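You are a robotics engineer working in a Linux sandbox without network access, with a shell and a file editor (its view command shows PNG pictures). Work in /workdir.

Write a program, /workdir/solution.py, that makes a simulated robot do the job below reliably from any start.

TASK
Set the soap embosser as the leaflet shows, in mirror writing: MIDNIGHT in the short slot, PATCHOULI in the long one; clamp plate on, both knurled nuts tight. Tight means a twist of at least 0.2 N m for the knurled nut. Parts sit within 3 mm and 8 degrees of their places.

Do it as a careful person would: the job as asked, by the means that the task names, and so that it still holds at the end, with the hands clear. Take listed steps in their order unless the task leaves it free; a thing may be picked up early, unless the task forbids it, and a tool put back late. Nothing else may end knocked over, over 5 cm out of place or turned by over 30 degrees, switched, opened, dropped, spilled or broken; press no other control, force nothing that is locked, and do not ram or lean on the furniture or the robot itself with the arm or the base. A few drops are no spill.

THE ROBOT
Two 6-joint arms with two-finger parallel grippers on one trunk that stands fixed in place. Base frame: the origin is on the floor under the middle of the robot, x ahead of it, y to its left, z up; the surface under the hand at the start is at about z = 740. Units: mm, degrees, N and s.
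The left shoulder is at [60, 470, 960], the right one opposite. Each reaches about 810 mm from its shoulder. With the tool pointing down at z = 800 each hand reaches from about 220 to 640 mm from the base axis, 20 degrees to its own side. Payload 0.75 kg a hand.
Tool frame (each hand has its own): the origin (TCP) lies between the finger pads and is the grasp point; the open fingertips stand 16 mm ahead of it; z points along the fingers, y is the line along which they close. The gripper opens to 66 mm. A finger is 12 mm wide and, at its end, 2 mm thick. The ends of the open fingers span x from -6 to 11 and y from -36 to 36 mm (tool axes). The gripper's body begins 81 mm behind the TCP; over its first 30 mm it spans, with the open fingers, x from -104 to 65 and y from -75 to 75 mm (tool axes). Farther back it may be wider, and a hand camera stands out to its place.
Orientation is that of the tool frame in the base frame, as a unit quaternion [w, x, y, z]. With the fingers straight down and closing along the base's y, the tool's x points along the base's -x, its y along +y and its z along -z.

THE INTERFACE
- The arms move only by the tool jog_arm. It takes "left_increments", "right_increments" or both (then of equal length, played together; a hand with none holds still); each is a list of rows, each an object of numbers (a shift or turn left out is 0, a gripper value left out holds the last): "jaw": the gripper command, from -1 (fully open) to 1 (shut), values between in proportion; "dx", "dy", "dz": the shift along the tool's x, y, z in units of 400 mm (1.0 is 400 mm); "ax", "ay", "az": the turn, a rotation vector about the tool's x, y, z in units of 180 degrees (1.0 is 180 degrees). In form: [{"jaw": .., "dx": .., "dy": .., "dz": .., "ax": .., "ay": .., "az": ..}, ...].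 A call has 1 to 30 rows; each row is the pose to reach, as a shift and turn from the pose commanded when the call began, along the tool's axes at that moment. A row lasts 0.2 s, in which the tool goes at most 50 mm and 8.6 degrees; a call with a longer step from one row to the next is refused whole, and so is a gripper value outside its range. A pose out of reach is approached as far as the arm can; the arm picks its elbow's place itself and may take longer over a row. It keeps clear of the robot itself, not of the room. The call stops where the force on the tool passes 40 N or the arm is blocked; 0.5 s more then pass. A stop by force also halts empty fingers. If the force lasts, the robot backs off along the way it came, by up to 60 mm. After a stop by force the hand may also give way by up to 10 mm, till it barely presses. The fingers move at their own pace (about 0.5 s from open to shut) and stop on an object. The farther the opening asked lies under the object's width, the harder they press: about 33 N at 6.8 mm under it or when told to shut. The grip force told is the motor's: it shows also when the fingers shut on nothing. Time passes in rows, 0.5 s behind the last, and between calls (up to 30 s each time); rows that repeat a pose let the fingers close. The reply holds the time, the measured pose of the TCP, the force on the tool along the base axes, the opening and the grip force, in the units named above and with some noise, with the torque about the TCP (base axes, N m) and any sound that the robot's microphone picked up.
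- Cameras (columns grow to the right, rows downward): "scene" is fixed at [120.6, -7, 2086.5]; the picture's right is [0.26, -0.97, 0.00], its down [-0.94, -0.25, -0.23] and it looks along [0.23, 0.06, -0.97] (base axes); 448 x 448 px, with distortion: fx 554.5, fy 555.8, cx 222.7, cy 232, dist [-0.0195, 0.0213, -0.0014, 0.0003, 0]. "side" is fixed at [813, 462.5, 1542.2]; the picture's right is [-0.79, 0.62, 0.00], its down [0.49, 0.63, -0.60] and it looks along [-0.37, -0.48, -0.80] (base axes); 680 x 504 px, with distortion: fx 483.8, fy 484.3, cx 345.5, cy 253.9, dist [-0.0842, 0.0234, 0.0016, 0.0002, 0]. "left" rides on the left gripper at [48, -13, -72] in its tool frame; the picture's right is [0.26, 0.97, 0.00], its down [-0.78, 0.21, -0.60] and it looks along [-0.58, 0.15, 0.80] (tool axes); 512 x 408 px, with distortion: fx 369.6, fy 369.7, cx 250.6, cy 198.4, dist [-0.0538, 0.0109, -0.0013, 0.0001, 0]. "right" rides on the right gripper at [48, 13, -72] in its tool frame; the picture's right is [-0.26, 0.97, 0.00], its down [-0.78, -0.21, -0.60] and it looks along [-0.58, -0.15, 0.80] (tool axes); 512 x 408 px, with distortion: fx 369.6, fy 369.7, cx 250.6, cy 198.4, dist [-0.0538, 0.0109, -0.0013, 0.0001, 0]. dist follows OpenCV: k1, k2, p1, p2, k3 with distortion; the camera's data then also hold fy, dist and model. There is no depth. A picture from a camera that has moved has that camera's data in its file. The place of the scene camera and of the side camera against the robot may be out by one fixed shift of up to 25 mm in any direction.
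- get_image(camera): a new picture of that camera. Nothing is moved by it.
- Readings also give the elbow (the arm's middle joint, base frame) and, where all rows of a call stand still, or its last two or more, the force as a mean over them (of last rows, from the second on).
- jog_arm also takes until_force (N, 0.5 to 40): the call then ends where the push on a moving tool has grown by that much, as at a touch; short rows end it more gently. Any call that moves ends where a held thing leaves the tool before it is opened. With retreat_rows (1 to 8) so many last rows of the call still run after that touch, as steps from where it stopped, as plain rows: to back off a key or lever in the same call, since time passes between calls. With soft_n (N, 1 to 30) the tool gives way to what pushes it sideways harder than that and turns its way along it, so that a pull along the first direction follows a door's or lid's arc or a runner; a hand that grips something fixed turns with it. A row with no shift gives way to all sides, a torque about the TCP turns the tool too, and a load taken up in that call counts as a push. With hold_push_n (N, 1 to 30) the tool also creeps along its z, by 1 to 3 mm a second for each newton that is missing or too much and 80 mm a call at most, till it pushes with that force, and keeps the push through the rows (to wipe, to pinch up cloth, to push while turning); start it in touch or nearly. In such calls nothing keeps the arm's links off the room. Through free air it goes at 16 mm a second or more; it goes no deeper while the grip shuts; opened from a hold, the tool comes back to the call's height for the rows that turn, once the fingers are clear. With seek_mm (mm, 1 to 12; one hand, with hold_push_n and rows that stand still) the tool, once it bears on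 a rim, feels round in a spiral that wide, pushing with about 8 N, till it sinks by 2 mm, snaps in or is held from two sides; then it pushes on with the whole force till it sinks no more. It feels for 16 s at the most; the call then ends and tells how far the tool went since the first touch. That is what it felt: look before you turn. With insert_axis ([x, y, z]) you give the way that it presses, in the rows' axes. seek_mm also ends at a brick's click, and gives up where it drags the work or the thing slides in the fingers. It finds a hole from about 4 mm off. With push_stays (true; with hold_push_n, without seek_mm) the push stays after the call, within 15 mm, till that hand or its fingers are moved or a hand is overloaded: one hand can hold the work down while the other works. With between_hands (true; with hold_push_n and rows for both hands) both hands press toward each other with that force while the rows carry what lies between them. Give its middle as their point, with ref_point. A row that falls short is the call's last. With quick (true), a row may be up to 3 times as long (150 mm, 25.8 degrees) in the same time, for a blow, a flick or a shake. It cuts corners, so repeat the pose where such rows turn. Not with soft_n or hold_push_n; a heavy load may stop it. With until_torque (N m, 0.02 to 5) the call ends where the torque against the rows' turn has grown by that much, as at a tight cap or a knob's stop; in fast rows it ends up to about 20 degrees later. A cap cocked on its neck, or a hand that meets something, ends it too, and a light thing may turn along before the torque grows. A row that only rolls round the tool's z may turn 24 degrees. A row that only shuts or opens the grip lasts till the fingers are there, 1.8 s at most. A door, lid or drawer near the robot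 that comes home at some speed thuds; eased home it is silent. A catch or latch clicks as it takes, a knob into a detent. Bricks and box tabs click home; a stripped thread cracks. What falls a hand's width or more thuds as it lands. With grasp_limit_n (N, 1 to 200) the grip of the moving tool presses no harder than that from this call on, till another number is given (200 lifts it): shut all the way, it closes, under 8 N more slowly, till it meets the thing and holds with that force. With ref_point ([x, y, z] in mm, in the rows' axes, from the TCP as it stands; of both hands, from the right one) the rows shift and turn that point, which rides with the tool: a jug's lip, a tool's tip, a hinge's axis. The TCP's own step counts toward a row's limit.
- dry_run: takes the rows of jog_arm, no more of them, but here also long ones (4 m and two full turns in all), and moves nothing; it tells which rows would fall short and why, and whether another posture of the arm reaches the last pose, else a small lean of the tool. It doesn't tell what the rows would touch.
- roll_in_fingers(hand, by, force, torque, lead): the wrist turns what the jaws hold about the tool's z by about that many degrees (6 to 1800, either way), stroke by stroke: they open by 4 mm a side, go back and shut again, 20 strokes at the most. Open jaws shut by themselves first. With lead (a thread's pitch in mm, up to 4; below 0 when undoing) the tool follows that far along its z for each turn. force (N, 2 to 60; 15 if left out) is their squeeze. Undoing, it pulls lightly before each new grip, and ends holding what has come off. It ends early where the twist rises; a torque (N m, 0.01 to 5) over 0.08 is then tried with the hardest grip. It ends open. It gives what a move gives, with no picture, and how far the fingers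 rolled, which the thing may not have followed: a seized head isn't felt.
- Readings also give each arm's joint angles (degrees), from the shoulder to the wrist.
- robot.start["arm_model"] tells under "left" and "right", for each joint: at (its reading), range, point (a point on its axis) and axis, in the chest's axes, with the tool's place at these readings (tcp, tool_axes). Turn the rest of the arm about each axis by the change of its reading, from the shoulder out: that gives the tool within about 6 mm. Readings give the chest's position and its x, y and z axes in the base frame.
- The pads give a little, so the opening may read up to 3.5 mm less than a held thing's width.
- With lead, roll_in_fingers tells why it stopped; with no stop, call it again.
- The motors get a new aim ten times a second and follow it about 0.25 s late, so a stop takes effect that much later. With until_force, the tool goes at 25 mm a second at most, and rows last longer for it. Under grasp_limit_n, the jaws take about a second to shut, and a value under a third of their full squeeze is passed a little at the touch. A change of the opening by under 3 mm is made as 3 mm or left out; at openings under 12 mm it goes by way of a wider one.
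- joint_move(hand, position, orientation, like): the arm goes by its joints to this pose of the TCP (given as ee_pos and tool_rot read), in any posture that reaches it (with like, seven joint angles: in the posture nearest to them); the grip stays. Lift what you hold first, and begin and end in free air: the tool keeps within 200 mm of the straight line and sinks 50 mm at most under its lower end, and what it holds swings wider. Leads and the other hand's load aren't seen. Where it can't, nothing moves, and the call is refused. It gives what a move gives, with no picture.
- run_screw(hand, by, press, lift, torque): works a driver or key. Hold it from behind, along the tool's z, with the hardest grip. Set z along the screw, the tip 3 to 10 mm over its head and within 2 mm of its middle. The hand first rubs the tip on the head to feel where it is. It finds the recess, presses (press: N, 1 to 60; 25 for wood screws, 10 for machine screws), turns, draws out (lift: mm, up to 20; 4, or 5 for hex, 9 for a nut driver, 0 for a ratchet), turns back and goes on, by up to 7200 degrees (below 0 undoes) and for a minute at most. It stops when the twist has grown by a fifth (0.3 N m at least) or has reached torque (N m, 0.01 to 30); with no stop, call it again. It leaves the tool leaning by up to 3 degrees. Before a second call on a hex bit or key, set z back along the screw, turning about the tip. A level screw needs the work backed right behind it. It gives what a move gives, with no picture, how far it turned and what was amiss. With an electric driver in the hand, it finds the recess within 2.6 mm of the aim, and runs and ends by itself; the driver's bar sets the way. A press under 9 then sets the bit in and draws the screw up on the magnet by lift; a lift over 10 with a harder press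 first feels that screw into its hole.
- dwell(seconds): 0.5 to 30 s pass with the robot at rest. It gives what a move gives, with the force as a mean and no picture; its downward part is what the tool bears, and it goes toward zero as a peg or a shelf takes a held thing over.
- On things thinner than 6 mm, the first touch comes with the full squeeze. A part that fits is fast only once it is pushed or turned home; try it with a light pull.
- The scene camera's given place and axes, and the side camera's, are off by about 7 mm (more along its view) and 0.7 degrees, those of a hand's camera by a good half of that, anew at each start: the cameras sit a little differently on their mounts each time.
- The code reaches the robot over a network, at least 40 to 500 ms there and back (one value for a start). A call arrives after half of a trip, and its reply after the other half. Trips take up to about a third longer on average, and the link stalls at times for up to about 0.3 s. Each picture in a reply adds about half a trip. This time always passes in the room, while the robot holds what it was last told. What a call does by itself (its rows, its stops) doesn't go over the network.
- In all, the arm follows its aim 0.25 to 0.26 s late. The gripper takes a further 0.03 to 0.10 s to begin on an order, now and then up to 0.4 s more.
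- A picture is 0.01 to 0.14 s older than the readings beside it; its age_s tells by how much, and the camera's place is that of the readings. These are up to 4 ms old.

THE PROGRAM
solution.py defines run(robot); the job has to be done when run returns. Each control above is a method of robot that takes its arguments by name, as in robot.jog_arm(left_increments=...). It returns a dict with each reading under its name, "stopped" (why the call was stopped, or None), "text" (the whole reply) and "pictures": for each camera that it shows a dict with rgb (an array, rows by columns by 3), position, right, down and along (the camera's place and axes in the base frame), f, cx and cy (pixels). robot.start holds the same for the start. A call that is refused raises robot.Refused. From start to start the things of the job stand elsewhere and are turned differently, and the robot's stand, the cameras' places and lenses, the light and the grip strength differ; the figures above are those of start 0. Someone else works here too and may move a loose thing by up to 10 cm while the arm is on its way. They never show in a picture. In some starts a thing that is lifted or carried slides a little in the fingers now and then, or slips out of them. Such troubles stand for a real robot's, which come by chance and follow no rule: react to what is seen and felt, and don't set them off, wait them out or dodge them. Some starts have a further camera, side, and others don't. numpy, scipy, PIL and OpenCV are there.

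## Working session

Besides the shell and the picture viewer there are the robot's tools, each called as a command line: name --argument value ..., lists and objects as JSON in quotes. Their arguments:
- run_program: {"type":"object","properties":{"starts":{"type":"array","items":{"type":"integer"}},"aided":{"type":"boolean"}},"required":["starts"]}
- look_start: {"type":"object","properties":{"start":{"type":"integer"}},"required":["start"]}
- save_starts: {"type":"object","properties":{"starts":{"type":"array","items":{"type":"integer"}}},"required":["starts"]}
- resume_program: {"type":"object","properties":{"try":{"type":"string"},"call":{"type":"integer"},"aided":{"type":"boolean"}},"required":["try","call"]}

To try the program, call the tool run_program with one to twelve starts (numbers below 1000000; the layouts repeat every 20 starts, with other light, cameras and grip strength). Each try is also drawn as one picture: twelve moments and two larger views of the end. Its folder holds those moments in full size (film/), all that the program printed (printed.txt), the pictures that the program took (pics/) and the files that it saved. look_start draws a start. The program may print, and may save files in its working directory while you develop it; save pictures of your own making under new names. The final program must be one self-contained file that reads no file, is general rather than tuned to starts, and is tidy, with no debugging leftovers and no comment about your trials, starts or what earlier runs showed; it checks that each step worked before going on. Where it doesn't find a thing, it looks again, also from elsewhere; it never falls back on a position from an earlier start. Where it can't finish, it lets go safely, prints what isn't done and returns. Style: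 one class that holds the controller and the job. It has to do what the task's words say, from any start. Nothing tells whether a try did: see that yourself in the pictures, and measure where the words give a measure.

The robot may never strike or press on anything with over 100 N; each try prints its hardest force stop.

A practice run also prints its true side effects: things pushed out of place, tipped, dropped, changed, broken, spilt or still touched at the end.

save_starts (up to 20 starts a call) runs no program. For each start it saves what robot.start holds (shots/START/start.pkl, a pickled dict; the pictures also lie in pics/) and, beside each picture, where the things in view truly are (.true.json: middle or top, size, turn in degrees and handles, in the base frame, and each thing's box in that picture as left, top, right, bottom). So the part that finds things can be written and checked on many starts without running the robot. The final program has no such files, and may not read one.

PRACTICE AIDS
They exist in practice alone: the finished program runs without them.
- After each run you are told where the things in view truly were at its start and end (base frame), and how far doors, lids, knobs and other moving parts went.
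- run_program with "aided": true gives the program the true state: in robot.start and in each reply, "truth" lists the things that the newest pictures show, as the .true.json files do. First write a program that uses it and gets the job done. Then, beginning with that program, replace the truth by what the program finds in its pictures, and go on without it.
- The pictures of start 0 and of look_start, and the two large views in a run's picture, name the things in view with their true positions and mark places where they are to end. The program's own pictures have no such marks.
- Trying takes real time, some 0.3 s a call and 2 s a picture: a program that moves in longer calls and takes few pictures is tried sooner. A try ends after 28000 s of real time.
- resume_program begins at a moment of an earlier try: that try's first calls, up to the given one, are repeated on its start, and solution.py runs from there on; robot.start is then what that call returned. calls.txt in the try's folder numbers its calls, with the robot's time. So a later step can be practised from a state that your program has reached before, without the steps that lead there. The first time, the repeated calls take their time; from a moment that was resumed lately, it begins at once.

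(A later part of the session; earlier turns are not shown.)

```bash
cd /workdir; cat dev/emb.py
```

```text
"""Sets the soap embosser: two words in mirror writing, the clamp plate and two knurled nuts."""
from types import SimpleNamespace as Record

import cv2
import numpy as np
from scipy import ndimage
from scipy.optimize import least_squares, linear_sum_assignment
from scipy.spatial import ConvexHull
from scipy.spatial.transform import Rotation

TABLE_Z, BOARD_Z = 740.0, 748.0
SIDES = {"left": 1, "right": -1}
FULL_OPENING = 66.1


# Poses are 4 x 4 matrices; lengths are in mm and angles in degrees.

def shift(x=0.0, y=0.0, z=0.0):
    return np.array([[1, 0, 0, x], [0, 1, 0, y], [0, 0, 1, z], [0, 0, 0, 1.0]])


def turn_y(angle):
    c, s = np.cos(np.radians(angle)), np.sin(np.radians(angle))
    return np.array([[c, 0, s, 0], [0, 1, 0, 0], [-s, 0, c, 0], [0, 0, 0, 1.0]])


def turn_z(angle):
    c, s = np.cos(np.radians(angle)), np.sin(np.radians(angle))
    return np.array([[c, -s, 0, 0], [s, c, 0, 0], [0, 0, 1, 0], [0, 0, 0, 1.0]])


def twist(vector):
    """The pose made of a shift and a rotation vector."""
    pose = shift(*vector[:3])
    pose[:3, :3] = cv2.Rodrigues(np.radians(np.asarray(vector[3:], float)))[0]
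    return pose


def untwist(pose):
    return np.r_[pose[:3, 3], Rotation.from_matrix(pose[:3, :3]).as_rotvec(degrees=True)]


def invert(pose):
    result = np.eye(4)
    result[:3, :3] = pose[:3, :3].T
    result[:3, 3] = -pose[:3, 3] @ pose[:3, :3]
    return result


def place(pose, points):
    return np.asarray(points) @ pose[:3, :3].T + pose[:3, 3]


def heading(vector):
    return np.degrees(np.arctan2(vector[1], vector[0]))


def pointing(yaw, tilt):
    """A tool that points down, leaning about its closing line; a tilt above 0 lowers the camera."""
    return turn_z(yaw) @ turn_y(180 - tilt)


# The arm, seen from its shoulder: waist, shoulder, elbow, forearm roll, wrist pitch, tool roll.

ELBOW, FOREARM, HAND_LENGTH = (60.0, 0.0, 300.0), 300.0, 199.8
JOINT_LOW = np.array([-170, -100, 24, -170, 8, -170])
JOINT_HIGH = np.array([170, 66, 172, 170, 122, 170])


def forward(side, q):
    return (turn_z(-side * q[0]) @ turn_y(q[1]) @ shift(*ELBOW) @ turn_y(q[2]) @ shift(z=FOREARM)
            @ turn_z(-side * q[3]) @ turn_y(q[4]) @ turn_z(-side * q[5]) @ shift(z=HAND_LENGTH))


def inverse(side, pose):
    """Joint angles for a tool pose; the elbow is stretched where the pose is out of reach."""
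    wrist = pose[:3, 3] - HAND_LENGTH * pose[:3, 2]
    upper, crank = np.hypot(ELBOW[0], ELBOW[2]), np.arctan2(ELBOW[0], ELBOW[2])
    bend = np.arccos(np.clip((wrist @ wrist - upper ** 2 - FOREARM ** 2) / (2 * upper * FOREARM), -1, 1))
    lean = np.arctan2(np.hypot(*wrist[:2]), wrist[2])
    lean -= np.arctan2(FOREARM * np.sin(bend), upper + FOREARM * np.cos(bend))
    rest = (turn_z(heading(wrist)) @ turn_y(np.degrees(lean + bend))).T @ pose
    return np.array([-side * heading(wrist), np.degrees(lean - crank), np.degrees(bend + crank),
                     -side * heading(rest[:, 2]), np.degrees(np.arccos(np.clip(rest[2, 2], -1, 1))),
                     -side * heading([-rest[2, 0], rest[2, 1]])])


def allowed(q):
    return bool(np.all(q > JOINT_LOW) and np.all(q < JOINT_HIGH))


# Shapes: the edges that a camera can find and the convex solids that hide things or are in the way.

def rectangle(half_x, half_y, z, x=0.0):
    return np.array([[x - half_x, -half_y, z], [x + half_x, -half_y, z],
                     [x + half_x, half_y, z], [x - half_x, half_y, z]], float)


def circle(radius, z, y=0.0, corners=12):
    angles = np.arange(corners) * 2 * np.pi / corners
    return np.c_[radius * np.cos(angles), y + radius * np.sin(angles), np.full(corners, z)]


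def outline(*rings):
    return [edge for ring in rings for edge in zip(ring, np.roll(ring, -1, 0))]


def make_shape(edges, bodies, spacing, **more):
    points, tangents = [], []
    for a, b in edges:
        length = np.linalg.norm(b - a)
        count = max(1, round(length / spacing))
        points += [a + (b - a) * (i + 0.75) / (count + 0.5) for i in range(count)]
        tangents += [(b - a) / length] * count
    bodies = [np.vstack(rings) for rings in bodies]
    solids = [np.unique(ConvexHull(body).equations.round(6), axis=0) for body in bodies]
    corners = np.vstack(bodies)
    return Record(points=np.array(points), tangents=np.array(tangents), solids=solids, bodies=bodies,
                  corners=corners, radius=np.linalg.norm(corners, axis=1).max(), **more)


SLOT_X, STUD_Y, FRAME_HEIGHT, SLOT_DEPTH, STUD_HEIGHT = 16.0, 101.0, 14.0, 6.0, 13.5
SLOT_HALF = {1: 57.3, -1: 64.3}
BLOCK_WIDTH, FOOT_WIDTH, FOOT_HEIGHT, BLOCK_HEIGHT = 14.0, 18.8, 6.0, 26.5
PLATE_WIDTH, PLATE_THICKNESS = 60.0, 4.0
NUT_RADIUS, NUT_HEAD, NUT_HEIGHT = 12.6, 9.0, 13.0


def board_shape():
    top, bottom = rectangle(120, 280, 0), rectangle(120, 280, TABLE_Z - BOARD_Z)
    return make_shape(outline(top, bottom), [(top, bottom)], 12, face=top, holes=[])


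def frame_shape():
    top, bottom = rectangle(32, 118, 0), rectangle(32, 118, -FRAME_HEIGHT)
    slots = [rectangle(10.8, half, 0, row * SLOT_X) for row, half in SLOT_HALF.items()]
    studs = [(circle(3, 0, y, 6), circle(3, STUD_HEIGHT, y, 6)) for y in (-STUD_Y, STUD_Y)]
    return make_shape(outline(top, *slots), [(top, bottom)] + studs, 5, face=top, holes=[])


def plate_shape():
    top, bottom = rectangle(PLATE_WIDTH / 2, 116, 0), rectangle(PLATE_WIDTH / 2, 116, -PLATE_THICKNESS)
    windows = [rectangle(7.65, half - 0.25, 0, row * SLOT_X) for row, half in SLOT_HALF.items()]
    bores = [circle(3.7, 0, y, 8) for y in (-STUD_Y, STUD_Y)]
    return make_shape(outline(top, *windows, *bores), [(top, bottom)], 5, face=top, holes=windows)


def block_shape():
    """A letter block about its middle: x runs along the word, y up the letter, z towards the letter."""
    body, foot, top = BLOCK_WIDTH / 2, FOOT_WIDTH / 2, BLOCK_HEIGHT / 2
    sole, instep = rectangle(body, foot, 0.4 - top), rectangle(body, foot, FOOT_HEIGHT - top)
    ankle, shoulder = rectangle(body, body, FOOT_HEIGHT - top), rectangle(body, body, top - 1.3)
    crown = rectangle(body - 1.3, body - 1.3, top)
    edges = outline(sole, shoulder, crown) + outline(instep, ankle)[::2] + [*zip(sole, instep), *zip(ankle, shoulder)]
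    attitudes = [turn_z(yaw) for yaw in range(0, 180, 10)]
    attitudes += [turn_z(yaw) @ turn_y(tilt) @ turn_z(roll) for yaw in range(0, 360, 10)
                  for tilt, roll in ((90, 0), (97, 90))]
    return make_shape(edges, [(sole, instep), (ankle, shoulder, crown)], 3.5, attitudes=attitudes)


def nut_shape():
    """A knurled nut about the middle of its head, the collar below."""
    top, bottom = circle(NUT_RADIUS, NUT_HEAD / 2, corners=28), circle(NUT_RADIUS, -NUT_HEAD / 2, corners=28)
    neck, sole = [circle(7.5, z, corners=14) for z in (-NUT_HEAD / 2, NUT_HEAD / 2 - NUT_HEIGHT)]
    attitudes = [np.eye(4), turn_y(180)] + [turn_z(yaw) @ turn_y(tilt) for yaw in range(0, 360, 20)
                                            for tilt in (15, 30, 45, 60, 90, 150)]
    return make_shape(outline(top, bottom, sole, circle(3, NUT_HEAD / 2, corners=10)),
                      [(top, bottom), (neck, sole)], 3.5, attitudes=attitudes)


BOARD, FRAME, PLATE, BLOCK, NUT = board_shape(), frame_shape(), plate_shape(), block_shape(), nut_shape()

FINGER = [(16, -1, 7, 2), (0, -6, 11, 4), (-20, -8, 18, 12), (-40, -12, 26, 22), (-58, -14, 30, 30)]


def finger_corners(opening, sign):
    return np.array([[x, sign * (opening / 2 + y), z] for z, low, high, thickness in FINGER
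                     for x in (low, high) for y in (0, thickness)], float)


# Pictures.

def make_view(picture, white=None):
    """A picture with its camera and with how red and how yellow each pixel is, the colour cast taken out."""
    image = picture["rgb"].astype(np.float32)
    hues = -np.diff(np.log(cv2.GaussianBlur(image, (0, 0), 1.0) + 8))
    if white is None:
        white, bright = np.zeros(2, np.float32), hues[image.max(2) > 60]
        for width in (0.15, 0.12, 0.1, 0.08, 0.06, 0.05):
            white = np.median(bright[(abs(bright - white) < width).all(1)], 0)
    camera = shift(*picture["position"])
    axes = np.array([picture["right"], picture["down"], picture["along"]], float).T
    camera[:3, :3] = Rotation.from_matrix(axes).as_matrix()
    return Record(image=image, camera=camera, free=np.ones(image.shape[:2], np.float32), field=None,
                  red=hues[..., 0] - white[0], yellow=hues[..., 1] - white[1], white=white,
                  focal=np.array([picture["f"], picture.get("fy", picture["f"])]),
                  centre=np.array([picture["cx"], picture["cy"]]) - 0.5,
                  distortion=picture.get("dist", np.zeros(5)))


def project(view, points):
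    """Pixels of points; those behind or far beside the camera land outside the picture."""
    local = (points - view.camera[:3, 3]) @ view.camera[:3, :3]
    depth = np.maximum(local[..., 2], 1e-3)
    x, y = np.clip(local[..., 0] / depth, -2, 2), np.clip(local[..., 1] / depth, -2, 2)
    k1, k2, p1, p2, _ = view.distortion
    r2 = x * x + y * y
    scale = 1 + r2 * (k1 + r2 * k2)
    bent = np.stack([x * scale + 2 * p1 * x * y + p2 * (r2 + 2 * x * x),
                     y * scale + 2 * p2 * x * y + p1 * (r2 + 2 * y * y)], -1)
    return bent * view.focal + view.centre


def sample(image, pixels):
    """Image values at pixels of any shape, 0 outside the picture."""
    grid = pixels.reshape(len(pixels), -1, 2).astype(np.float32)
    return cv2.remap(image, grid, None, cv2.INTER_LINEAR).reshape(pixels.shape[:-1] + image.shape[2:])


def hidden(points, eye, thing_pose, shape):
    """Which points the shape's solids hide from the eye."""
    back = invert(thing_pose)
    points = place(back, points)
    rays = place(back, eye) - points
    rays /= np.linalg.norm(rays, axis=-1, keepdims=True)
    result = np.zeros(points.shape[:-1], bool)
    for planes in shape.solids:
        rate = rays @ planes[:, :3].T
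        reach = -(points @ planes[:, :3].T + planes[:, 3] + 0.05) / np.where(rate == 0, 1e-9, rate)
        leave = np.where(rate >= 0, reach, np.inf).min(-1)
        result |= leave - np.where(rate < 0, reach, 0).max(-1).clip(0) > 0.25
    return result


def edge_pixels(view, points, tangents):
    """Pixels of edge points, the edges' normals there, and how a shift of a point moves its edge."""
    pixels = project(view, points)
    slopes = np.stack([project(view, points + step) - pixels for step in 0.1 * np.eye(3)], -1) / 0.1
    along = np.einsum("nij,nj->ni", slopes, tangents)
    normals = along[:, ::-1] * [1, -1] / (np.linalg.norm(along, axis=1, keepdims=True) + 1e-9)
    return pixels, normals, np.einsum("ni,nij->nj", normals, slopes)


def find_edges(view, pixels, normals, radius):
    """How far along its normal each edge lies in the picture, and whether one was found."""
    steps = np.arange(-radius - 1.5, radius + 1.51, 0.5)
    across = np.array([-1.2, 0, 1.2])[:, None] * (normals[:, ::-1] * [1, -1])[:, None, None]
    lines = pixels[:, None, None] + steps[:, None, None] * normals[:, None, None] + across
    profile = sample(view.image, lines).mean(2)
    slope = np.linalg.norm(profile[:, 4:] - profile[:, :-4], axis=-1)
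    contrast = slope / (np.linalg.norm(profile[:, 4:] + profile[:, :-4], axis=-1) / 2 + 25)
    peaks = (slope[:, 1:-1] >= slope[:, :-2]) & (slope[:, 1:-1] > slope[:, 2:])
    score = peaks * contrast[:, 1:-1].clip(0, 0.4) * np.exp(-(steps[3:-3] / radius) ** 2)
    rows, best = np.arange(len(pixels)), score.argmax(1) + 1
    before, peak, after = slope[rows, best - 1], slope[rows, best], slope[rows, best + 1]
    offsets = steps[best + 2] + 0.25 * (before - after) / np.minimum(before - 2 * peak + after, -1e-6)
    return offsets.clip(-radius, radius), (score.max(1) > 0) & (contrast[rows, best] > 0.04)


def visible(view, points, things):
    seen = sample(view.free, project(view, points)) > 0.99
    for thing in things:
        if seen.any():
            seen[seen] = ~hidden(points[seen], view.camera[:3, 3], thing.pose, thing.shape)
    return seen


def match_edges(view, shape, pose, radius, seen):
    """Pairs the shape's visible edge points with edges of the picture."""
    points = shape.points[seen]
    pixels, normals, slopes = edge_pixels(view, place(pose, points), shape.tangents[seen] @ pose[:3, :3].T)
    offsets, found = find_edges(view, pixels, normals, radius)
    slopes = slopes @ pose[:3, :3]
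    jacobian = np.c_[slopes, np.radians(np.cross(points, slopes))]
    return Record(points=points[found], pixels=(pixels + normals * offsets[:, None])[found],
                  normals=normals[found], offsets=offsets[found], jacobian=jacobian[found])


def fit(shape, guess, views, doubt, radii, others=(), axes=np.eye(4)):
    """Refines a pose on the shape's edges. Doubt is the guess's spread along and about the given axes."""
    root = np.kron(np.eye(2), axes[:3, :3].T @ guess[:3, :3]) / np.reshape(doubt, (6, 1))
    prior = root.T @ root
    result = Record(shape=shape, pose=guess, score=0.0, count=0, spread=np.asarray(doubt, float))
    for radius in radii:
        points = place(result.pose, shape.points)
        masks = [visible(view, points, [result, *others]) for view in views]
        result.count = sum(mask.sum() for mask in masks)
        if result.count < 8:
            result.score = 0.0
            break
        matches = [match_edges(view, shape, result.pose, radius, mask)
                   for view, mask in zip(views, masks) if mask.any()]
        jacobian = np.vstack([match.jacobian for match in matches])
        offsets = np.concatenate([match.offsets for match in matches])
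        moved, step = untwist(invert(guess) @ result.pose), np.zeros(6)
        for scale in np.maximum(radius / np.arange(2, 7), 0.5):
            weights = (0.5 / scale / (1 + ((offsets - jacobian @ step) / scale) ** 2)) ** 2
            information = jacobian.T @ (jacobian * weights[:, None]) + prior
            step = np.linalg.solve(information, jacobian.T @ (weights * offsets) - prior @ moved)
        result.pose = result.pose @ twist(step)
        result.score = np.exp(-(offsets - jacobian @ step) ** 2).sum() / result.count
        result.spread = np.sqrt(np.diag(np.linalg.inv(information)))
    return result


def edge_field(view):
    """How strong an edge each pixel lies on, as a vector of twice the edge's angle."""
    if view.field is None:
        smooth = cv2.GaussianBlur(view.image, (0, 0), 0.8)
        dx, dy = cv2.Sobel(smooth, -1, 1, 0, scale=0.25), cv2.Sobel(smooth, -1, 0, 1, scale=0.25)
        field = np.dstack([(dx * dx - dy * dy).sum(2), (2 * dx * dy).sum(2)])
        power = np.linalg.norm(field, axis=2) + 1e-6
        contrast = np.sqrt(power) / (np.linalg.norm(smooth, axis=2) + 25)
        strength = contrast ** 2 / (contrast ** 2 + 0.12 ** 2)
        view.field = cv2.GaussianBlur(field * (view.free * strength / power)[..., None], (0, 0), 0.8)
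    return view.field


def search_edges(shape, poses, offsets, views, others, keep):
< truncated lines 321-389 >
...gs = dict(robot.start)
        self.arms = {name: self.make_arm(name) for name in SIDES}
        self.board = self.frame = self.plate = None

    def make_arm(self, name):
        start = self.robot.start
        shoulder = shift(*np.round(start["chest position"]) + start["arm_model"][name]["point"][1])
        view = make_view(start["pictures"][name])
        return Record(name=name, side=SIDES[name], shoulder=shoulder, white=view.white,
                      mount=invert(self.reported(name)) @ view.camera, calibration=np.zeros(17),
                      command=None, lag=self.LAG.copy(), opening=FULL_OPENING, held=None)

    # Where the hands truly are.

    def reported(self, name):
        w, x, y, z = self.readings[name + "_tool_rot"]
        pose = shift(*self.readings[name + "_ee_pos"])
        pose[:3, :3] = Rotation.from_quat([x, y, z, w]).as_matrix()
        return pose

    def joints(self, arm):
        return inverse(arm.side, invert(arm.shoulder) @ self.reported(arm.name))

    def base(self, arm):
        return arm.shoulder @ twist(np.r_[arm.calibration[6:11], 0])

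    def tool(self, arm, q=None):
        q = self.joints(arm) if q is None else q
        return self.base(arm) @ forward(arm.side, q + arm.calibration[:6])

    def mount(self, arm):
        return arm.mount @ twist(arm.calibration[11:])

    def solve(self, arm, pose):
        return inverse(arm.side, invert(self.base(arm)) @ pose) - arm.calibration[:6]

    # Moving.

    def call(self, control, **arguments):
        reply = getattr(self.robot, control)(**arguments)
        self.readings.update(reply)
        return reply

    def resync(self, arm):
        """Makes the commanded pose known again by commanding the present one outright."""
        arm.command = self.joints(arm) - arm.lag.mean(0)
        pose = arm.shoulder @ forward(arm.side, arm.command)
        x, y, z, w = Rotation.from_matrix(pose[:3, :3]).as_quat().tolist()
        self.call("joint_move", hand=arm.name, position=pose[:3, 3].tolist(), orientation=[w, x, y, z],
                  like=self.readings[arm.name + "_joint angles"])

    def play(self, arm, commands, opening=None, **options):
        """Sends joint commands as rows; tells whether they ran to their end."""
        arm.opening = arm.opening if opening is None else float(np.clip(opening, 0, FULL_OPENING))
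        for first in range(0, len(commands), 30):
            back, rows = invert(forward(arm.side, arm.command)), []
            for q in commands[first:first + 30]:
                step = untwist(back @ forward(arm.side, q)) / [400, 400, 400, 180, 180, 180]
                rows.append(dict(zip(("dx", "dy", "dz", "ax", "ay", "az"), step.tolist()),
                                 jaw=1 - 2 * arm.opening / FULL_OPENING))
            reply = self.call("jog_arm", **{arm.name + "_increments": rows}, **options)
            arm.command = q
            if reply["stopped"] or "short" in reply["text"]:
                self.resync(arm)
                return False
        return True

    def drive(self, arm, waypoints, pace=44.0, rest=1, **options):
        """Moves through joint waypoints, aiming each joint ahead by its lag."""
        commands, q = [arm.command], self.joints(arm)
        ways = np.zeros(6, int)
        for goal in waypoints:
            moving = abs(goal - q) > 0.04
            ways = np.where(moving, np.sign(goal - q), ways)
            aim = np.where(moving, goal - np.where(ways > 0, arm.lag[1], arm.lag[0]), commands[-1])
            commands += self.rows_between(arm, commands[-1], aim, pace)
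            q = np.where(moving, goal, q)
        return self.play(arm, commands[1:] + commands[-1:] * rest, **options)

    @staticmethod
    def rows_between(arm, start, goal, pace):
        count = 1
        while True:
            rows = np.linspace(start, goal, count + 1)
            poses = [forward(arm.side, q) for q in rows]
            steps = np.array([untwist(invert(a) @ b) for a, b in zip(poses, poses[1:])])
            load = max(np.linalg.norm(steps[:, :3], axis=1).max() / pace,
                       np.linalg.norm(steps[:, 3:], axis=1).max() / 8.2)
            if load <= 1:
                return list(rows[1:])
            count = int(count * load) + 1

    def travel(self, arm, pose):
        goal, start = self.solve(arm, pose), self.joints(arm)
        heights = np.linspace(self.tool(arm)[2, 3], pose[2, 3], 7)
        waypoints = []
        for q, height in list(zip(np.linspace(start, goal, 7), heights))[1:-1]:
            between = self.tool(arm, q)
            raised = self.solve(arm, shift(z=height - between[2, 3]) @ between)
            if height > between[2, 3] + 10 and allowed(raised):
                waypoints.append(raised)
        self.drive(arm, waypoints + [goal])

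    def park(self, arm):
        self.travel(arm, arm.shoulder @ shift(240, 20 * arm.side, 30) @ pointing(0, 0))

    # Looking.

    def look(self, arm):
        view = make_view(self.call("get_image", camera=arm.name)["pictures"][arm.name], arm.white)
        view.arm = arm
        view.joints = inverse(arm.side, invert(arm.shoulder) @ view.camera @ invert(arm.mount))
        view.camera = self.mount(arm)
        covered = np.zeros(view.free.shape, np.uint8)
        for sign in (-1, 1):
            corners = finger_corners(self.readings[arm.name + "_opening"], sign).reshape(-1, 4, 3)
            for a, b in zip(corners, corners[1:]):
                pixels = project(view, np.linspace(a, b, 3).reshape(-1, 3)).astype(np.int32)
                cv2.fillConvexPoly(covered, cv2.convexHull(pixels), 1)
        covered = cv2.dilate(covered, np.ones((9, 9), np.uint8))
        covered[:4] = covered[-4:] = covered[:, :4] = covered[:, -4:] = 1
        view.free = 1 - covered.astype(np.float32)
        view.camera = self.tool(arm, view.joints) @ self.mount(arm)
        return view

    def high_viewpoint(self, arm, target, swing, tilt):
        """A pose well above everything that sees the target, as near to the wished angles as reach allows."""
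        outward, options = heading(target - arm.shoulder[:3, 3]), []
        for yaw in range(-120, 121, 15):
            for lean in range(-35, 26, 5):
                pose = pointing(outward + yaw, lean)
                camera = pose @ self.mount(arm)
                distance = max(250, (target[2] + camera[2, 3] - 910) / camera[2, 2])
                pose[:3, 3] = target - camera[:3, 3] - distance * camera[:3, 2]
                if allowed(self.solve(arm, pose)) and 230 < pose[0, 3] < self.board.pose[0, 3] + 110:
                    options.append((abs(yaw - swing * arm.side) + 3 * abs(lean - tilt), pose))
        return min(options, key=lambda option: option[0])[1] if options else None

    def find_layout(self):
        """Rough poses of board, frame and plate from the camera overhead."""
        view = make_view(self.call("get_image", camera="scene")["pictures"]["scene"])
        board, score = search_face(view, BOARD, shift(450, 0, BOARD_Z), 320, range(-90, 90, 2))
        things = [Record(shape=BOARD, pose=board)]
        for shape, height in ((FRAME, FRAME_HEIGHT), (PLATE, 16)):
            pose, score = search_face(view, shape, board @ shift(z=height), 110, range(-30, 31, 2))
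            things.append(Record(shape=shape, pose=pose))
        self.board, self.frame, self.plate = things

    def register(self, view):
        """Finds frame and plate in a view whose camera is not well known yet."""
        view.matches = []
        for thing in (self.frame, self.plate):
            found = fit(thing.shape, thing.pose, [view], [3, 3, 3, 1, 1, 1], (5, 3, 2, 2))
            if found.score < 0.7:
                rough, _ = search_face(view, thing.shape, thing.pose, 50, range(-10, 11, 2))
                found = fit(thing.shape, rough, [view], [6, 6, 10, 3, 3, 2], (10, 8, 6, 4, 3, 2, 2))
            if found.score > 0.6 and found.count > 70:
                seen = visible(view, place(found.pose, thing.shape.points), [found])
                view.matches.append((thing, match_edges(view, thing.shape, found.pose, 2, seen)))

    def adjust(self, views):
        """Fits both arms' calibration and the poses of board, frame and plate to the matched edges."""
        arms, things = list(self.arms.values()), [self.board, self.frame, self.plate]
        guesses = [thing.pose for thing in things]
        doubt = np.r_[np.tile(self.CALIBRATION_DOUBT, 2), 30, 30, 3, np.tile([4, 4, 2], 3)]

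        def errors(x):
            for arm, values in zip(arms, x[:34].reshape(2, -1)):
                arm.calibration = values
            together, *own = [shift(dx, dy) @ turn_z(yaw) for dx, dy, yaw in x[34:].reshape(4, 3)]
            for thing, guess, move in zip(things, guesses, own):
                thing.pose = guesses[0] @ together @ invert(guesses[0]) @ guess @ move
            parts = [x / doubt]
            for view in views:
                view.camera = self.tool(view.arm, view.joints) @ self.mount(view.arm)
                for thing, match in view.matches:
                    miss = ((project(view, place(thing.pose, match.points)) - match.pixels) * match.normals).sum(1)
                    parts.append(0.5 * miss / (1 + miss * miss) ** 0.25)
            return np.concatenate(parts)

        start = np.r_[arms[0].calibration, arms[1].calibration, np.zeros(12)]
        errors(least_squares(errors, start, x_scale=doubt, ftol=1e-3, max_nfev=15).x)

    def calibrate(self):
        """Looks the board over with both hands and learns from that how the arms truly stand."""
        views = []
        middle = (self.frame.pose[:3, 3] + self.plate.pose[:3, 3]) / 2
        for arm in self.arms.values():
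            for swing, tilt in ((0, -15), (60, -20), (105, -5), (30, 10), (-45, -25), (-75, 0)):
                pose = self.high_viewpoint(arm, middle, swing, tilt)
                self.travel(arm, pose)
                views.append(self.look(arm))
                self.register(views[-1])
                self.adjust(views)
            for x, y, swing in ((-110, 50, -60), (-110, 160, -10), (-110, 250, 45), (0, 240, -60), (0, 240, 75),
                                (110, 250, 45), (110, 170, -30), (120, 60, 45)):
                pose = self.high_viewpoint(arm, place(self.board.pose, [x, y * arm.side, 0]), swing, -25)
                self.travel(arm, pose)
                views.append(self.look(arm))
                views[-1].matches = []
            self.park(arm)
        things = [self.board, self.frame, self.plate]
        self.board.pose = fit(BOARD, self.board.pose, views, [8, 8, 0.01, 0.01, 0.01, 2], (20, 14, 10, 6),
                              things[1:]).pose
        for radius in (5, 3, 2):
            for view in views:
                masks = [visible(view, place(thing.pose, thing.shape.points), things) for thing in things]
                view.matches = [(thing, match_edges(view, thing.shape, thing.pose, radius, seen))
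                                for thing, seen in zip(things, masks) if seen.any()]
            self.adjust(views)
        self.views = views

    def floor(self, points):
        """The height of the table, board, frame or plate at these points."""
        heights = np.full(np.shape(points)[:-1], TABLE_Z)
        for thing in (self.board, self.frame, self.plate):
            over = (abs(place(invert(thing.pose), points)[..., :2]) < thing.shape.face[2, :2]).all(-1)
            heights = np.where(over, np.maximum(heights, thing.pose[2, 3]), heights)
        return heights

    def views_of(self, point, views, most=5):
        """The views that show most around a point, from directions as different as can be."""
        around = point + grid((-9, 9), (-9, 9), (-6, 12))
        rated = []
        for view in views:
            ray = view.camera[:3, 3] - point
            share = visible(view, around, [self.frame, self.plate]).mean()
            if share > 0.55 and np.linalg.norm(ray) < 450:
                rated.append([share ** 2 / np.linalg.norm(ray) ** 2, ray / np.linalg.norm(ray), view])
        chosen = []
        while rated and len(chosen) < most:
            rated.sort(key=lambda entry: entry[0])
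            _, ray, view = rated.pop()
            chosen.append(view)
            for entry in rated:
                entry[0] *= min(1, 0.2 + 2 * np.linalg.norm(entry[1] - ray))
        return chosen

    def find_at(self, shape, point, views, others, reach=9):
        """The best pose of a block or nut that rests somewhere near a point."""
        views = self.views_of(point, views)
        others = [thing for thing in others if np.linalg.norm(thing.pose[:3, 3] - point) < thing.shape.radius + 50]
        floors = np.unique(self.floor(point + grid((-7, 7), (-7, 7))))
        poses = [shift(*point[:2], floor - place(attitude, shape.corners)[:, 2].min()) @ attitude
                 for floor in floors for attitude in shape.attitudes]
        steps = np.arange(-reach, reach + 0.1, 1.5)
        guesses = search_edges(shape, poses, grid(steps, steps), views[:4], others, 5)
        fits = [fit(shape, guess, views, [2, 2, 1, 3, 3, 6], (3, 2, 2), others) for guess in guesses]
        best = max(fits, key=lambda found: found.score)
        best.fits, best.views = fits, views
        return best

    def spots(self, views):
        """Places where something stands out from the board or the table, the most striking first."""
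        points = place(self.board.pose, grid(np.arange(-200, 201, 2), np.arange(-340, 341, 2))).reshape(201, -1, 3)
        points[..., 2] = self.floor(points) + 8
        total, count = np.zeros(points.shape[:2] + (2,)), np.full(points.shape[:2], 0.5)
        for view in views:
            light = np.log(cv2.GaussianBlur(view.image[..., 2], (0, 0), 1.5) + 8)
            bright = cv2.morphologyEx(light, cv2.MORPH_TOPHAT, np.ones((41, 41), np.uint8))
            beige = (view.yellow - 0.85 * view.red).clip(0, 0.15) + 0.3 * bright.clip(0, 0.4)
            cues = np.dstack([beige * (view.red > -0.06), view.yellow > 0.5]).astype(np.float32)
            pixels = project(view, points)
            seen = sample(view.free, pixels) * (np.linalg.norm(points - view.camera[:3, 3], axis=-1) < 420)
            total += sample(cues, pixels) * seen[..., None]
            count += seen
        beige, brass = np.moveaxis(total / count[..., None], -1, 0)
        found = []
        for shape, cue, size, least in ((NUT, brass, 4, 0.1), (BLOCK, beige, 2.2, 0.008)):
            peaks = cv2.GaussianBlur(cue, (0, 0), size) - cv2.GaussianBlur(cue, (0, 0), 3 * size)
            where = (peaks == ndimage.maximum_filter(peaks, 7)) & (peaks > least)
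            found += [(shape, point, peak) for peak, point in sorted(zip(peaks[where], points[where].tolist()), reverse=True)]
        return found

    def start(self):
        for arm in self.arms.values():
            self.resync(arm)
            self.park(arm)
        self.find_layout()
        self.calibrate()
```

```bash
cd /workdir; cat dev/devtools.py dev/dv.py dev/prep.py solution.py; ls runs
```

```text
import pickle, time, traceback, json, glob, os, sys
import numpy as np, cv2
np.set_printoptions(precision=2,suppress=True,linewidth=200)
def strip(r):
    r=dict(r)
    if 'pictures' in r: r['pictures']={c:{k:v for k,v in p.items() if k!='rgb'} for c,p in r['pictures'].items()}
    return r
class Recorder:
    def __init__(s,robot):
        s.robot=robot; s.start=robot.start; s.Refused=robot.Refused; s.log=[]; s.job=None
    def __getattr__(s,name):
        if name.startswith('__'): raise AttributeError(name)
        def f(**kw):
            t=time.time(); r=getattr(s.robot,name)(**kw)
            why=[fr.name for fr in traceback.extract_stack()[-8:-2]]
            s.log.append(dict(name=name,kw=kw,reply=strip(r),real=time.time()-t,why=why)); return r
        return f
    def save(s,**more): pickle.dump(dict(start=strip(s.start),log=s.log,**more),open('log.pkl','wb'))
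def rundir(run):
    return sorted(glob.glob(f'/workdir/runs/{run}'))[0]
class Replay:
    "gives back the recorded replies in order"
    class Refused(Exception): pass
    def __init__(s,run):
        s.dir=rundir(run); s.data=pickle.load(open(s.dir+'/log.pkl','rb')); s.log=s.data['log']; s.i=0
        s.start=s.data['start']
        nums=sorted(int(os.path.basename(f).split('_')[0]) for f in glob.glob(s.dir+'/pics/*.png')); nums=[n for n in nums if n>0]
        s.num=dict(zip([i for i,l in enumerate(s.log) if l['name']=='get_image'],nums))
        for c,p in s.start['pictures'].items(): p['rgb']=s.pic(0,c)
    def pic(s,n,c): return np.ascontiguousarray(cv2.imread(f'{s.dir}/pics/{n:03d}_{c}.png')[...,::-1])
    def reply(s,i):
        r=dict(s.log[i]['reply'])
        if r.get('pictures'): r['pictures']={c:{**p,'rgb':s.pic(s.num[i],c)} for c,p in r['pictures'].items()}
        return r
    def __getattr__(s,name):
        if name.startswith('__'): raise AttributeError(name)
        def f(**kw):
            if s.i>=len(s.log): raise EOFError
            if s.strict:
                assert s.log[s.i]['name']==name,(s.i,s.log[s.i]['name'],name)
                s.i+=1; return s.reply(s.i-1)
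            k=s.i
            while k<len(s.log) and s.log[k]['name']!='get_image': k+=1
            if name=='get_image':
                if k>=len(s.log): raise EOFError
                s.i=k+1; return s.reply(k)
            k-=1
            while s.log[k]['name']=='get_image': k-=1
            return s.reply(k)
        return f
    strict=False
import sys; sys.path.insert(0,'/workdir/dev')
import emb,time,pickle; from emb import *; from devtools import *; from common import truth; from mont import mont
def job(run,n=28):
    "the job after its calibration, rebuilt from a recorded try"
    r=Replay(run); j=Embosser(r); c=pickle.load(open(r.dir+'/cal.pkl','rb'))
    for k,a in j.arms.items(): a.calibration=c['cal'][k]
    j.board,j.frame,j.plate=[Record(shape=s,pose=p) for s,p in zip((BOARD,FRAME,PLATE),c['poses'])]
    r.get_image(camera='scene'); j.views=[]
    for i in [i for i,l in enumerate(r.log) if l['name']=='get_image'][1:n+1]:
        j.call('jog_arm'); j.views.append(j.look(j.arms[r.log[i]['kw']['camera']]))
    j.s=int(r.dir.split('start')[1].split('_')[0])%20
    return j
def true_things(j):
    T=truth(j.s); pl=[t for t in T if 'plate' in t['name']][0]
    F=j.plate.pose@invert(shift(pl['centre'][0],pl['centre'][1],764))
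    return [Record(name=t['name'].split()[1].upper(),p=place(F,t['centre']),yaw=t['yaw']+heading(F[:,0]),tilt=t['tilt']) for t in T if t is not pl]
def draw(v,things=(),z=1,box=None,mask=True,hide=True):
    im=v.image[...,::-1].copy()
    if mask: im[v.free<.5]=im[v.free<.5]*.8+[50,0,0]
    x0,y0,x1,y1=box or (0,0,im.shape[1],im.shape[0])
    im=cv2.warpAffine(im,np.array([[z,0,(-x0+.5)*z-.5],[0,z,(-y0+.5)*z-.5]],float),(int((x1-x0)*z),int((y1-y0)*z)),flags=cv2.INTER_CUBIC).clip(0,255).astype(np.uint8)
    for t in things:
        P=place(t.pose,t.shape.points); P=P[visible(v,P,[t] if hide else [])]
        if len(P):
            for p in (project(v,P)-[x0,y0]+.5)*z-.5: cv2.circle(im,tuple(int(round(a*8)) for a in p),6 if z<3 else 10,(0,0,255),-1,cv2.LINE_AA,3)
    return im
def crop(v,X,things=(),r=22,size=220,**kw):
    c=project(v,np.array(X,float)); h=r*370/np.linalg.norm(v.camera[:3,3]-X)
    return draw(v,things,size/2/h,(c[0]-h,c[1]-h,c[0]+h,c[1]+h),**kw)[:size-1,:size-1]
import sys; sys.path.insert(0,'/workdir/dev')
import emb,time,pickle; from emb import *; from devtools import *; from common import truth
for run in sys.argv[1:]:
    s=int(run.split('start')[1])%20
    r=Replay(run); j=Embosser(r); t=time.time(); j.start(); t=time.time()-t
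    e=np.concatenate([((project(v,place(th.pose,m.points))-m.pixels)*m.normals).sum(1) for v in j.views for th,m in v.matches if th is not j.board])
    eb=[np.median(abs(((project(v,place(th.pose,m.points))-m.pixels)*m.normals).sum(1))) for v in j.views for th,m in v.matches if th is j.board and len(m.points)>5]
    print(run,round(t),'rms',(1.48*np.median(abs(e))).round(2),'board',np.median(eb).round(2),np.max(eb).round(2),*[untwist(invert(j.board.pose)@t.pose)[[0,1,5]] for t in (j.frame,j.plate)],*[a.calibration[11:14].round(1) for a in j.arms.values()])
    pickle.dump(dict(cal={n:a.calibration for n,a in j.arms.items()},poses=[t.pose for t in (j.board,j.frame,j.plate)]),open(r.dir+'/cal.pkl','wb'))
import sys; sys.path.insert(0,'/workdir/dev')
import emb, devtools, pickle, traceback
def run(robot):
    r=devtools.Recorder(robot); j=emb.Embosser(r)
    try: j.start()
    except Exception: traceback.print_exc(file=sys.stdout)
    for a in j.arms.values(): print(a.calibration)
    print(*[emb.untwist(t.pose) for t in (j.board,j.frame,j.plate)])
    r.save()
002_start0
003_start15
004_start15
004_start22
005_start0
005_start1
005_start13
005_start14
005_start16
005_start19
005_start2
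005_start3
005_start4
005_start7
005_start8
005_start9
```

```bash
cd /workdir; sed -n 318,392p dev/emb.py; cat dev/mont.py | head -30; cat t.py
```

```text
def search_edges(shape, poses, offsets, views, others, keep):
    """Tries each pose at each offset and gives the few whose edges agree best with the pictures."""
    results = []
    for pose in poses:
        points, tangents = place(pose, shape.points), shape.tangents @ pose[:3, :3].T
        total, count = np.zeros(len(offsets)), 10
        for view in views:
            seen = visible(view, points, [Record(pose=pose, shape=shape), *others])
            if seen.any():
                pixels, normals, _ = edge_pixels(view, points[seen], tangents[seen])
                moves = project(view, pose[:3, 3] + offsets) - project(view, pose[:3, 3])
                nx, ny = normals.T
                field = sample(edge_field(view), pixels + moves[:, None]).reshape(len(offsets), -1)
                total += field @ np.c_[nx * nx - ny * ny, 2 * nx * ny].ravel()
                count += len(pixels)
        results.append((total.max() / count, shift(*offsets[total.argmax()]) @ pose))
    chosen = []
    for _, pose in sorted(results, key=lambda result: -result[0]):
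        gaps = [untwist(invert(other) @ pose) for other in chosen]
        if all(np.linalg.norm(gap[:3]) > 3 or np.linalg.norm(gap[3:]) > 18 for gap in gaps):
            chosen.append(pose)
        if len(chosen) == keep:
            break
    return chosen


def grid(xs, ys, zs=(0,)):
    return np.stack(np.meshgrid(xs, ys, zs, indexing="ij"), -1).reshape(-1, 3).astype(float)


def colour_of(view, shape):
    """From -1 to 1, how much each pixel looks like the face of the board, the plate or the frame."""
    wood, teal = np.clip((view.red - 0.08) / 0.05, -1, 1), np.clip((-view.red - 0.13) / 0.06, -1, 1)
    return view.free * (wood if shape is BOARD else teal if shape is PLATE else -np.maximum(wood, teal))


def search_face(view, shape, guess, span, turns):
    """The pose near a guess where the shape's face and its rim best match the picture's colours."""
    cell, rim = 2.0, 12
    half = np.ceil((shape.face[2, :2] + rim) / cell).astype(int)
    x, y = np.meshgrid(*[np.arange(-n, n + 1) * cell for n in half], indexing="ij")
    face, *holes = [(x > r[0, 0]) & (x < r[2, 0]) & (abs(y) < r[2, 1]) for r in [shape.face, *shape.holes]]
    template = np.where(face & ~np.any(holes, 0), 1, -1).astype(np.float32)
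    extra = int(span / cell)
    x, y = np.meshgrid(*[np.arange(-n, n + 1) * cell for n in half + extra], indexing="ij")
    colour, best = colour_of(view, shape), (-np.inf, guess)
    for angle in turns:
        pose = guess @ turn_z(angle)
        flat = sample(colour, project(view, place(pose, np.dstack([x, y, 0 * x]))))
        _, score, _, (j, i) = cv2.minMaxLoc(cv2.matchTemplate(flat, template, cv2.TM_CCORR))
        if score > best[0]:
            best = (score, pose @ shift((i - extra) * cell, (j - extra) * cell))
    return best[1], best[0] / template.size


class Trouble(Exception):
    """A step did not work out."""


class Embosser:
    """The robot's controller and the job."""

    # Joint offsets, the shoulder's shift and lean, the camera's shift and turn on its mount.
    CALIBRATION_DOUBT = np.array([1.5, 1, 1, 3, 3, 3, 6, 6, 5, 0.5, 0.5, 2.5, 2.5, 6, 0.4, 0.4, 0.4])
    # How far the joints stay behind their aim after moving down (first row) or up (second row).
    LAG = np.array([[0.25, 0.85, 0.22, 0.3, 0.15, 0.2], [-0.22, -0.2, -0.47, 0.05, -0.1, -0.4]])

    def __init__(self, robot):
        self.robot = robot
        self.readings = dict(robot.start)
        self.arms = {name: self.make_arm(name) for name in SIDES}
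        self.board = self.frame = self.plate = None

    def make_arm(self, name):
import pickle,cv2,numpy as np,sys
def mont(ims,name,cols=3,labels=None,scale=1):
    H=max(i.shape[0] for i in ims); W=max(i.shape[1] for i in ims); out=[]
    for k,im in enumerate(ims):
        o=np.zeros((H,W,3),np.uint8); o[:im.shape[0],:im.shape[1]]=im if im.ndim==3 else im[...,None]
        if scale!=1: o=cv2.resize(o,None,fx=scale,fy=scale,interpolation=cv2.INTER_CUBIC if scale>1 else cv2.INTER_AREA)
        if labels is not None: cv2.putText(o,str(labels[k]),(3,14),0,0.5,(0,255,255),1)
        out.append(o)
    while len(out)%cols: out.append(out[0]*0)
    cv2.imwrite(name,np.vstack([np.hstack(out[i:i+cols]) for i in range(0,len(out),cols)]))
def load(run):
    import glob
    return pickle.load(open(glob.glob(f'/workdir/runs/{run}*/data.pkl')[0],'rb'))
if __name__=='__main__':
    d=load(sys.argv[1]); idx=eval(sys.argv[2]); cols=int(sys.argv[3]); sc=float(sys.argv[4]) if len(sys.argv)>4 else 1
    mont([np.ascontiguousarray(d['pics'][i][2]['rgb'][::-1,::-1,::-1]) for i in idx],'/workdir/v/a.png',cols,[f"{i} {d['pics'][i][0]}" for i in idx],sc)
import sys; sys.path.insert(0,'dev')
from dv import *
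for run in sys.argv[1:]:
    j=job(run); T=true_things(j); t0=time.time(); S=j.spots(j.views); t1=time.time()
    out=[]; B=[(np.array(p),k) for sh,p,k in S if sh is BLOCK]
    print(run,'spots',len(B),len(S)-len(B),round(t1-t0,1),'nut',[round(k,2) for sh,p,k in S if sh is NUT])
    o=[]
    for t in T:
        i=min(range(len(B)),key=lambda i:np.linalg.norm((B[i][0]-t.p)[:2])); o.append(f"{t.name}{'L' if t.tilt>5 else ''}:{np.linalg.norm((B[i][0]-t.p)[:2]):.0f}/{B[i][1]*1000:.0f}#{i}")
    print('  ',*o)
```

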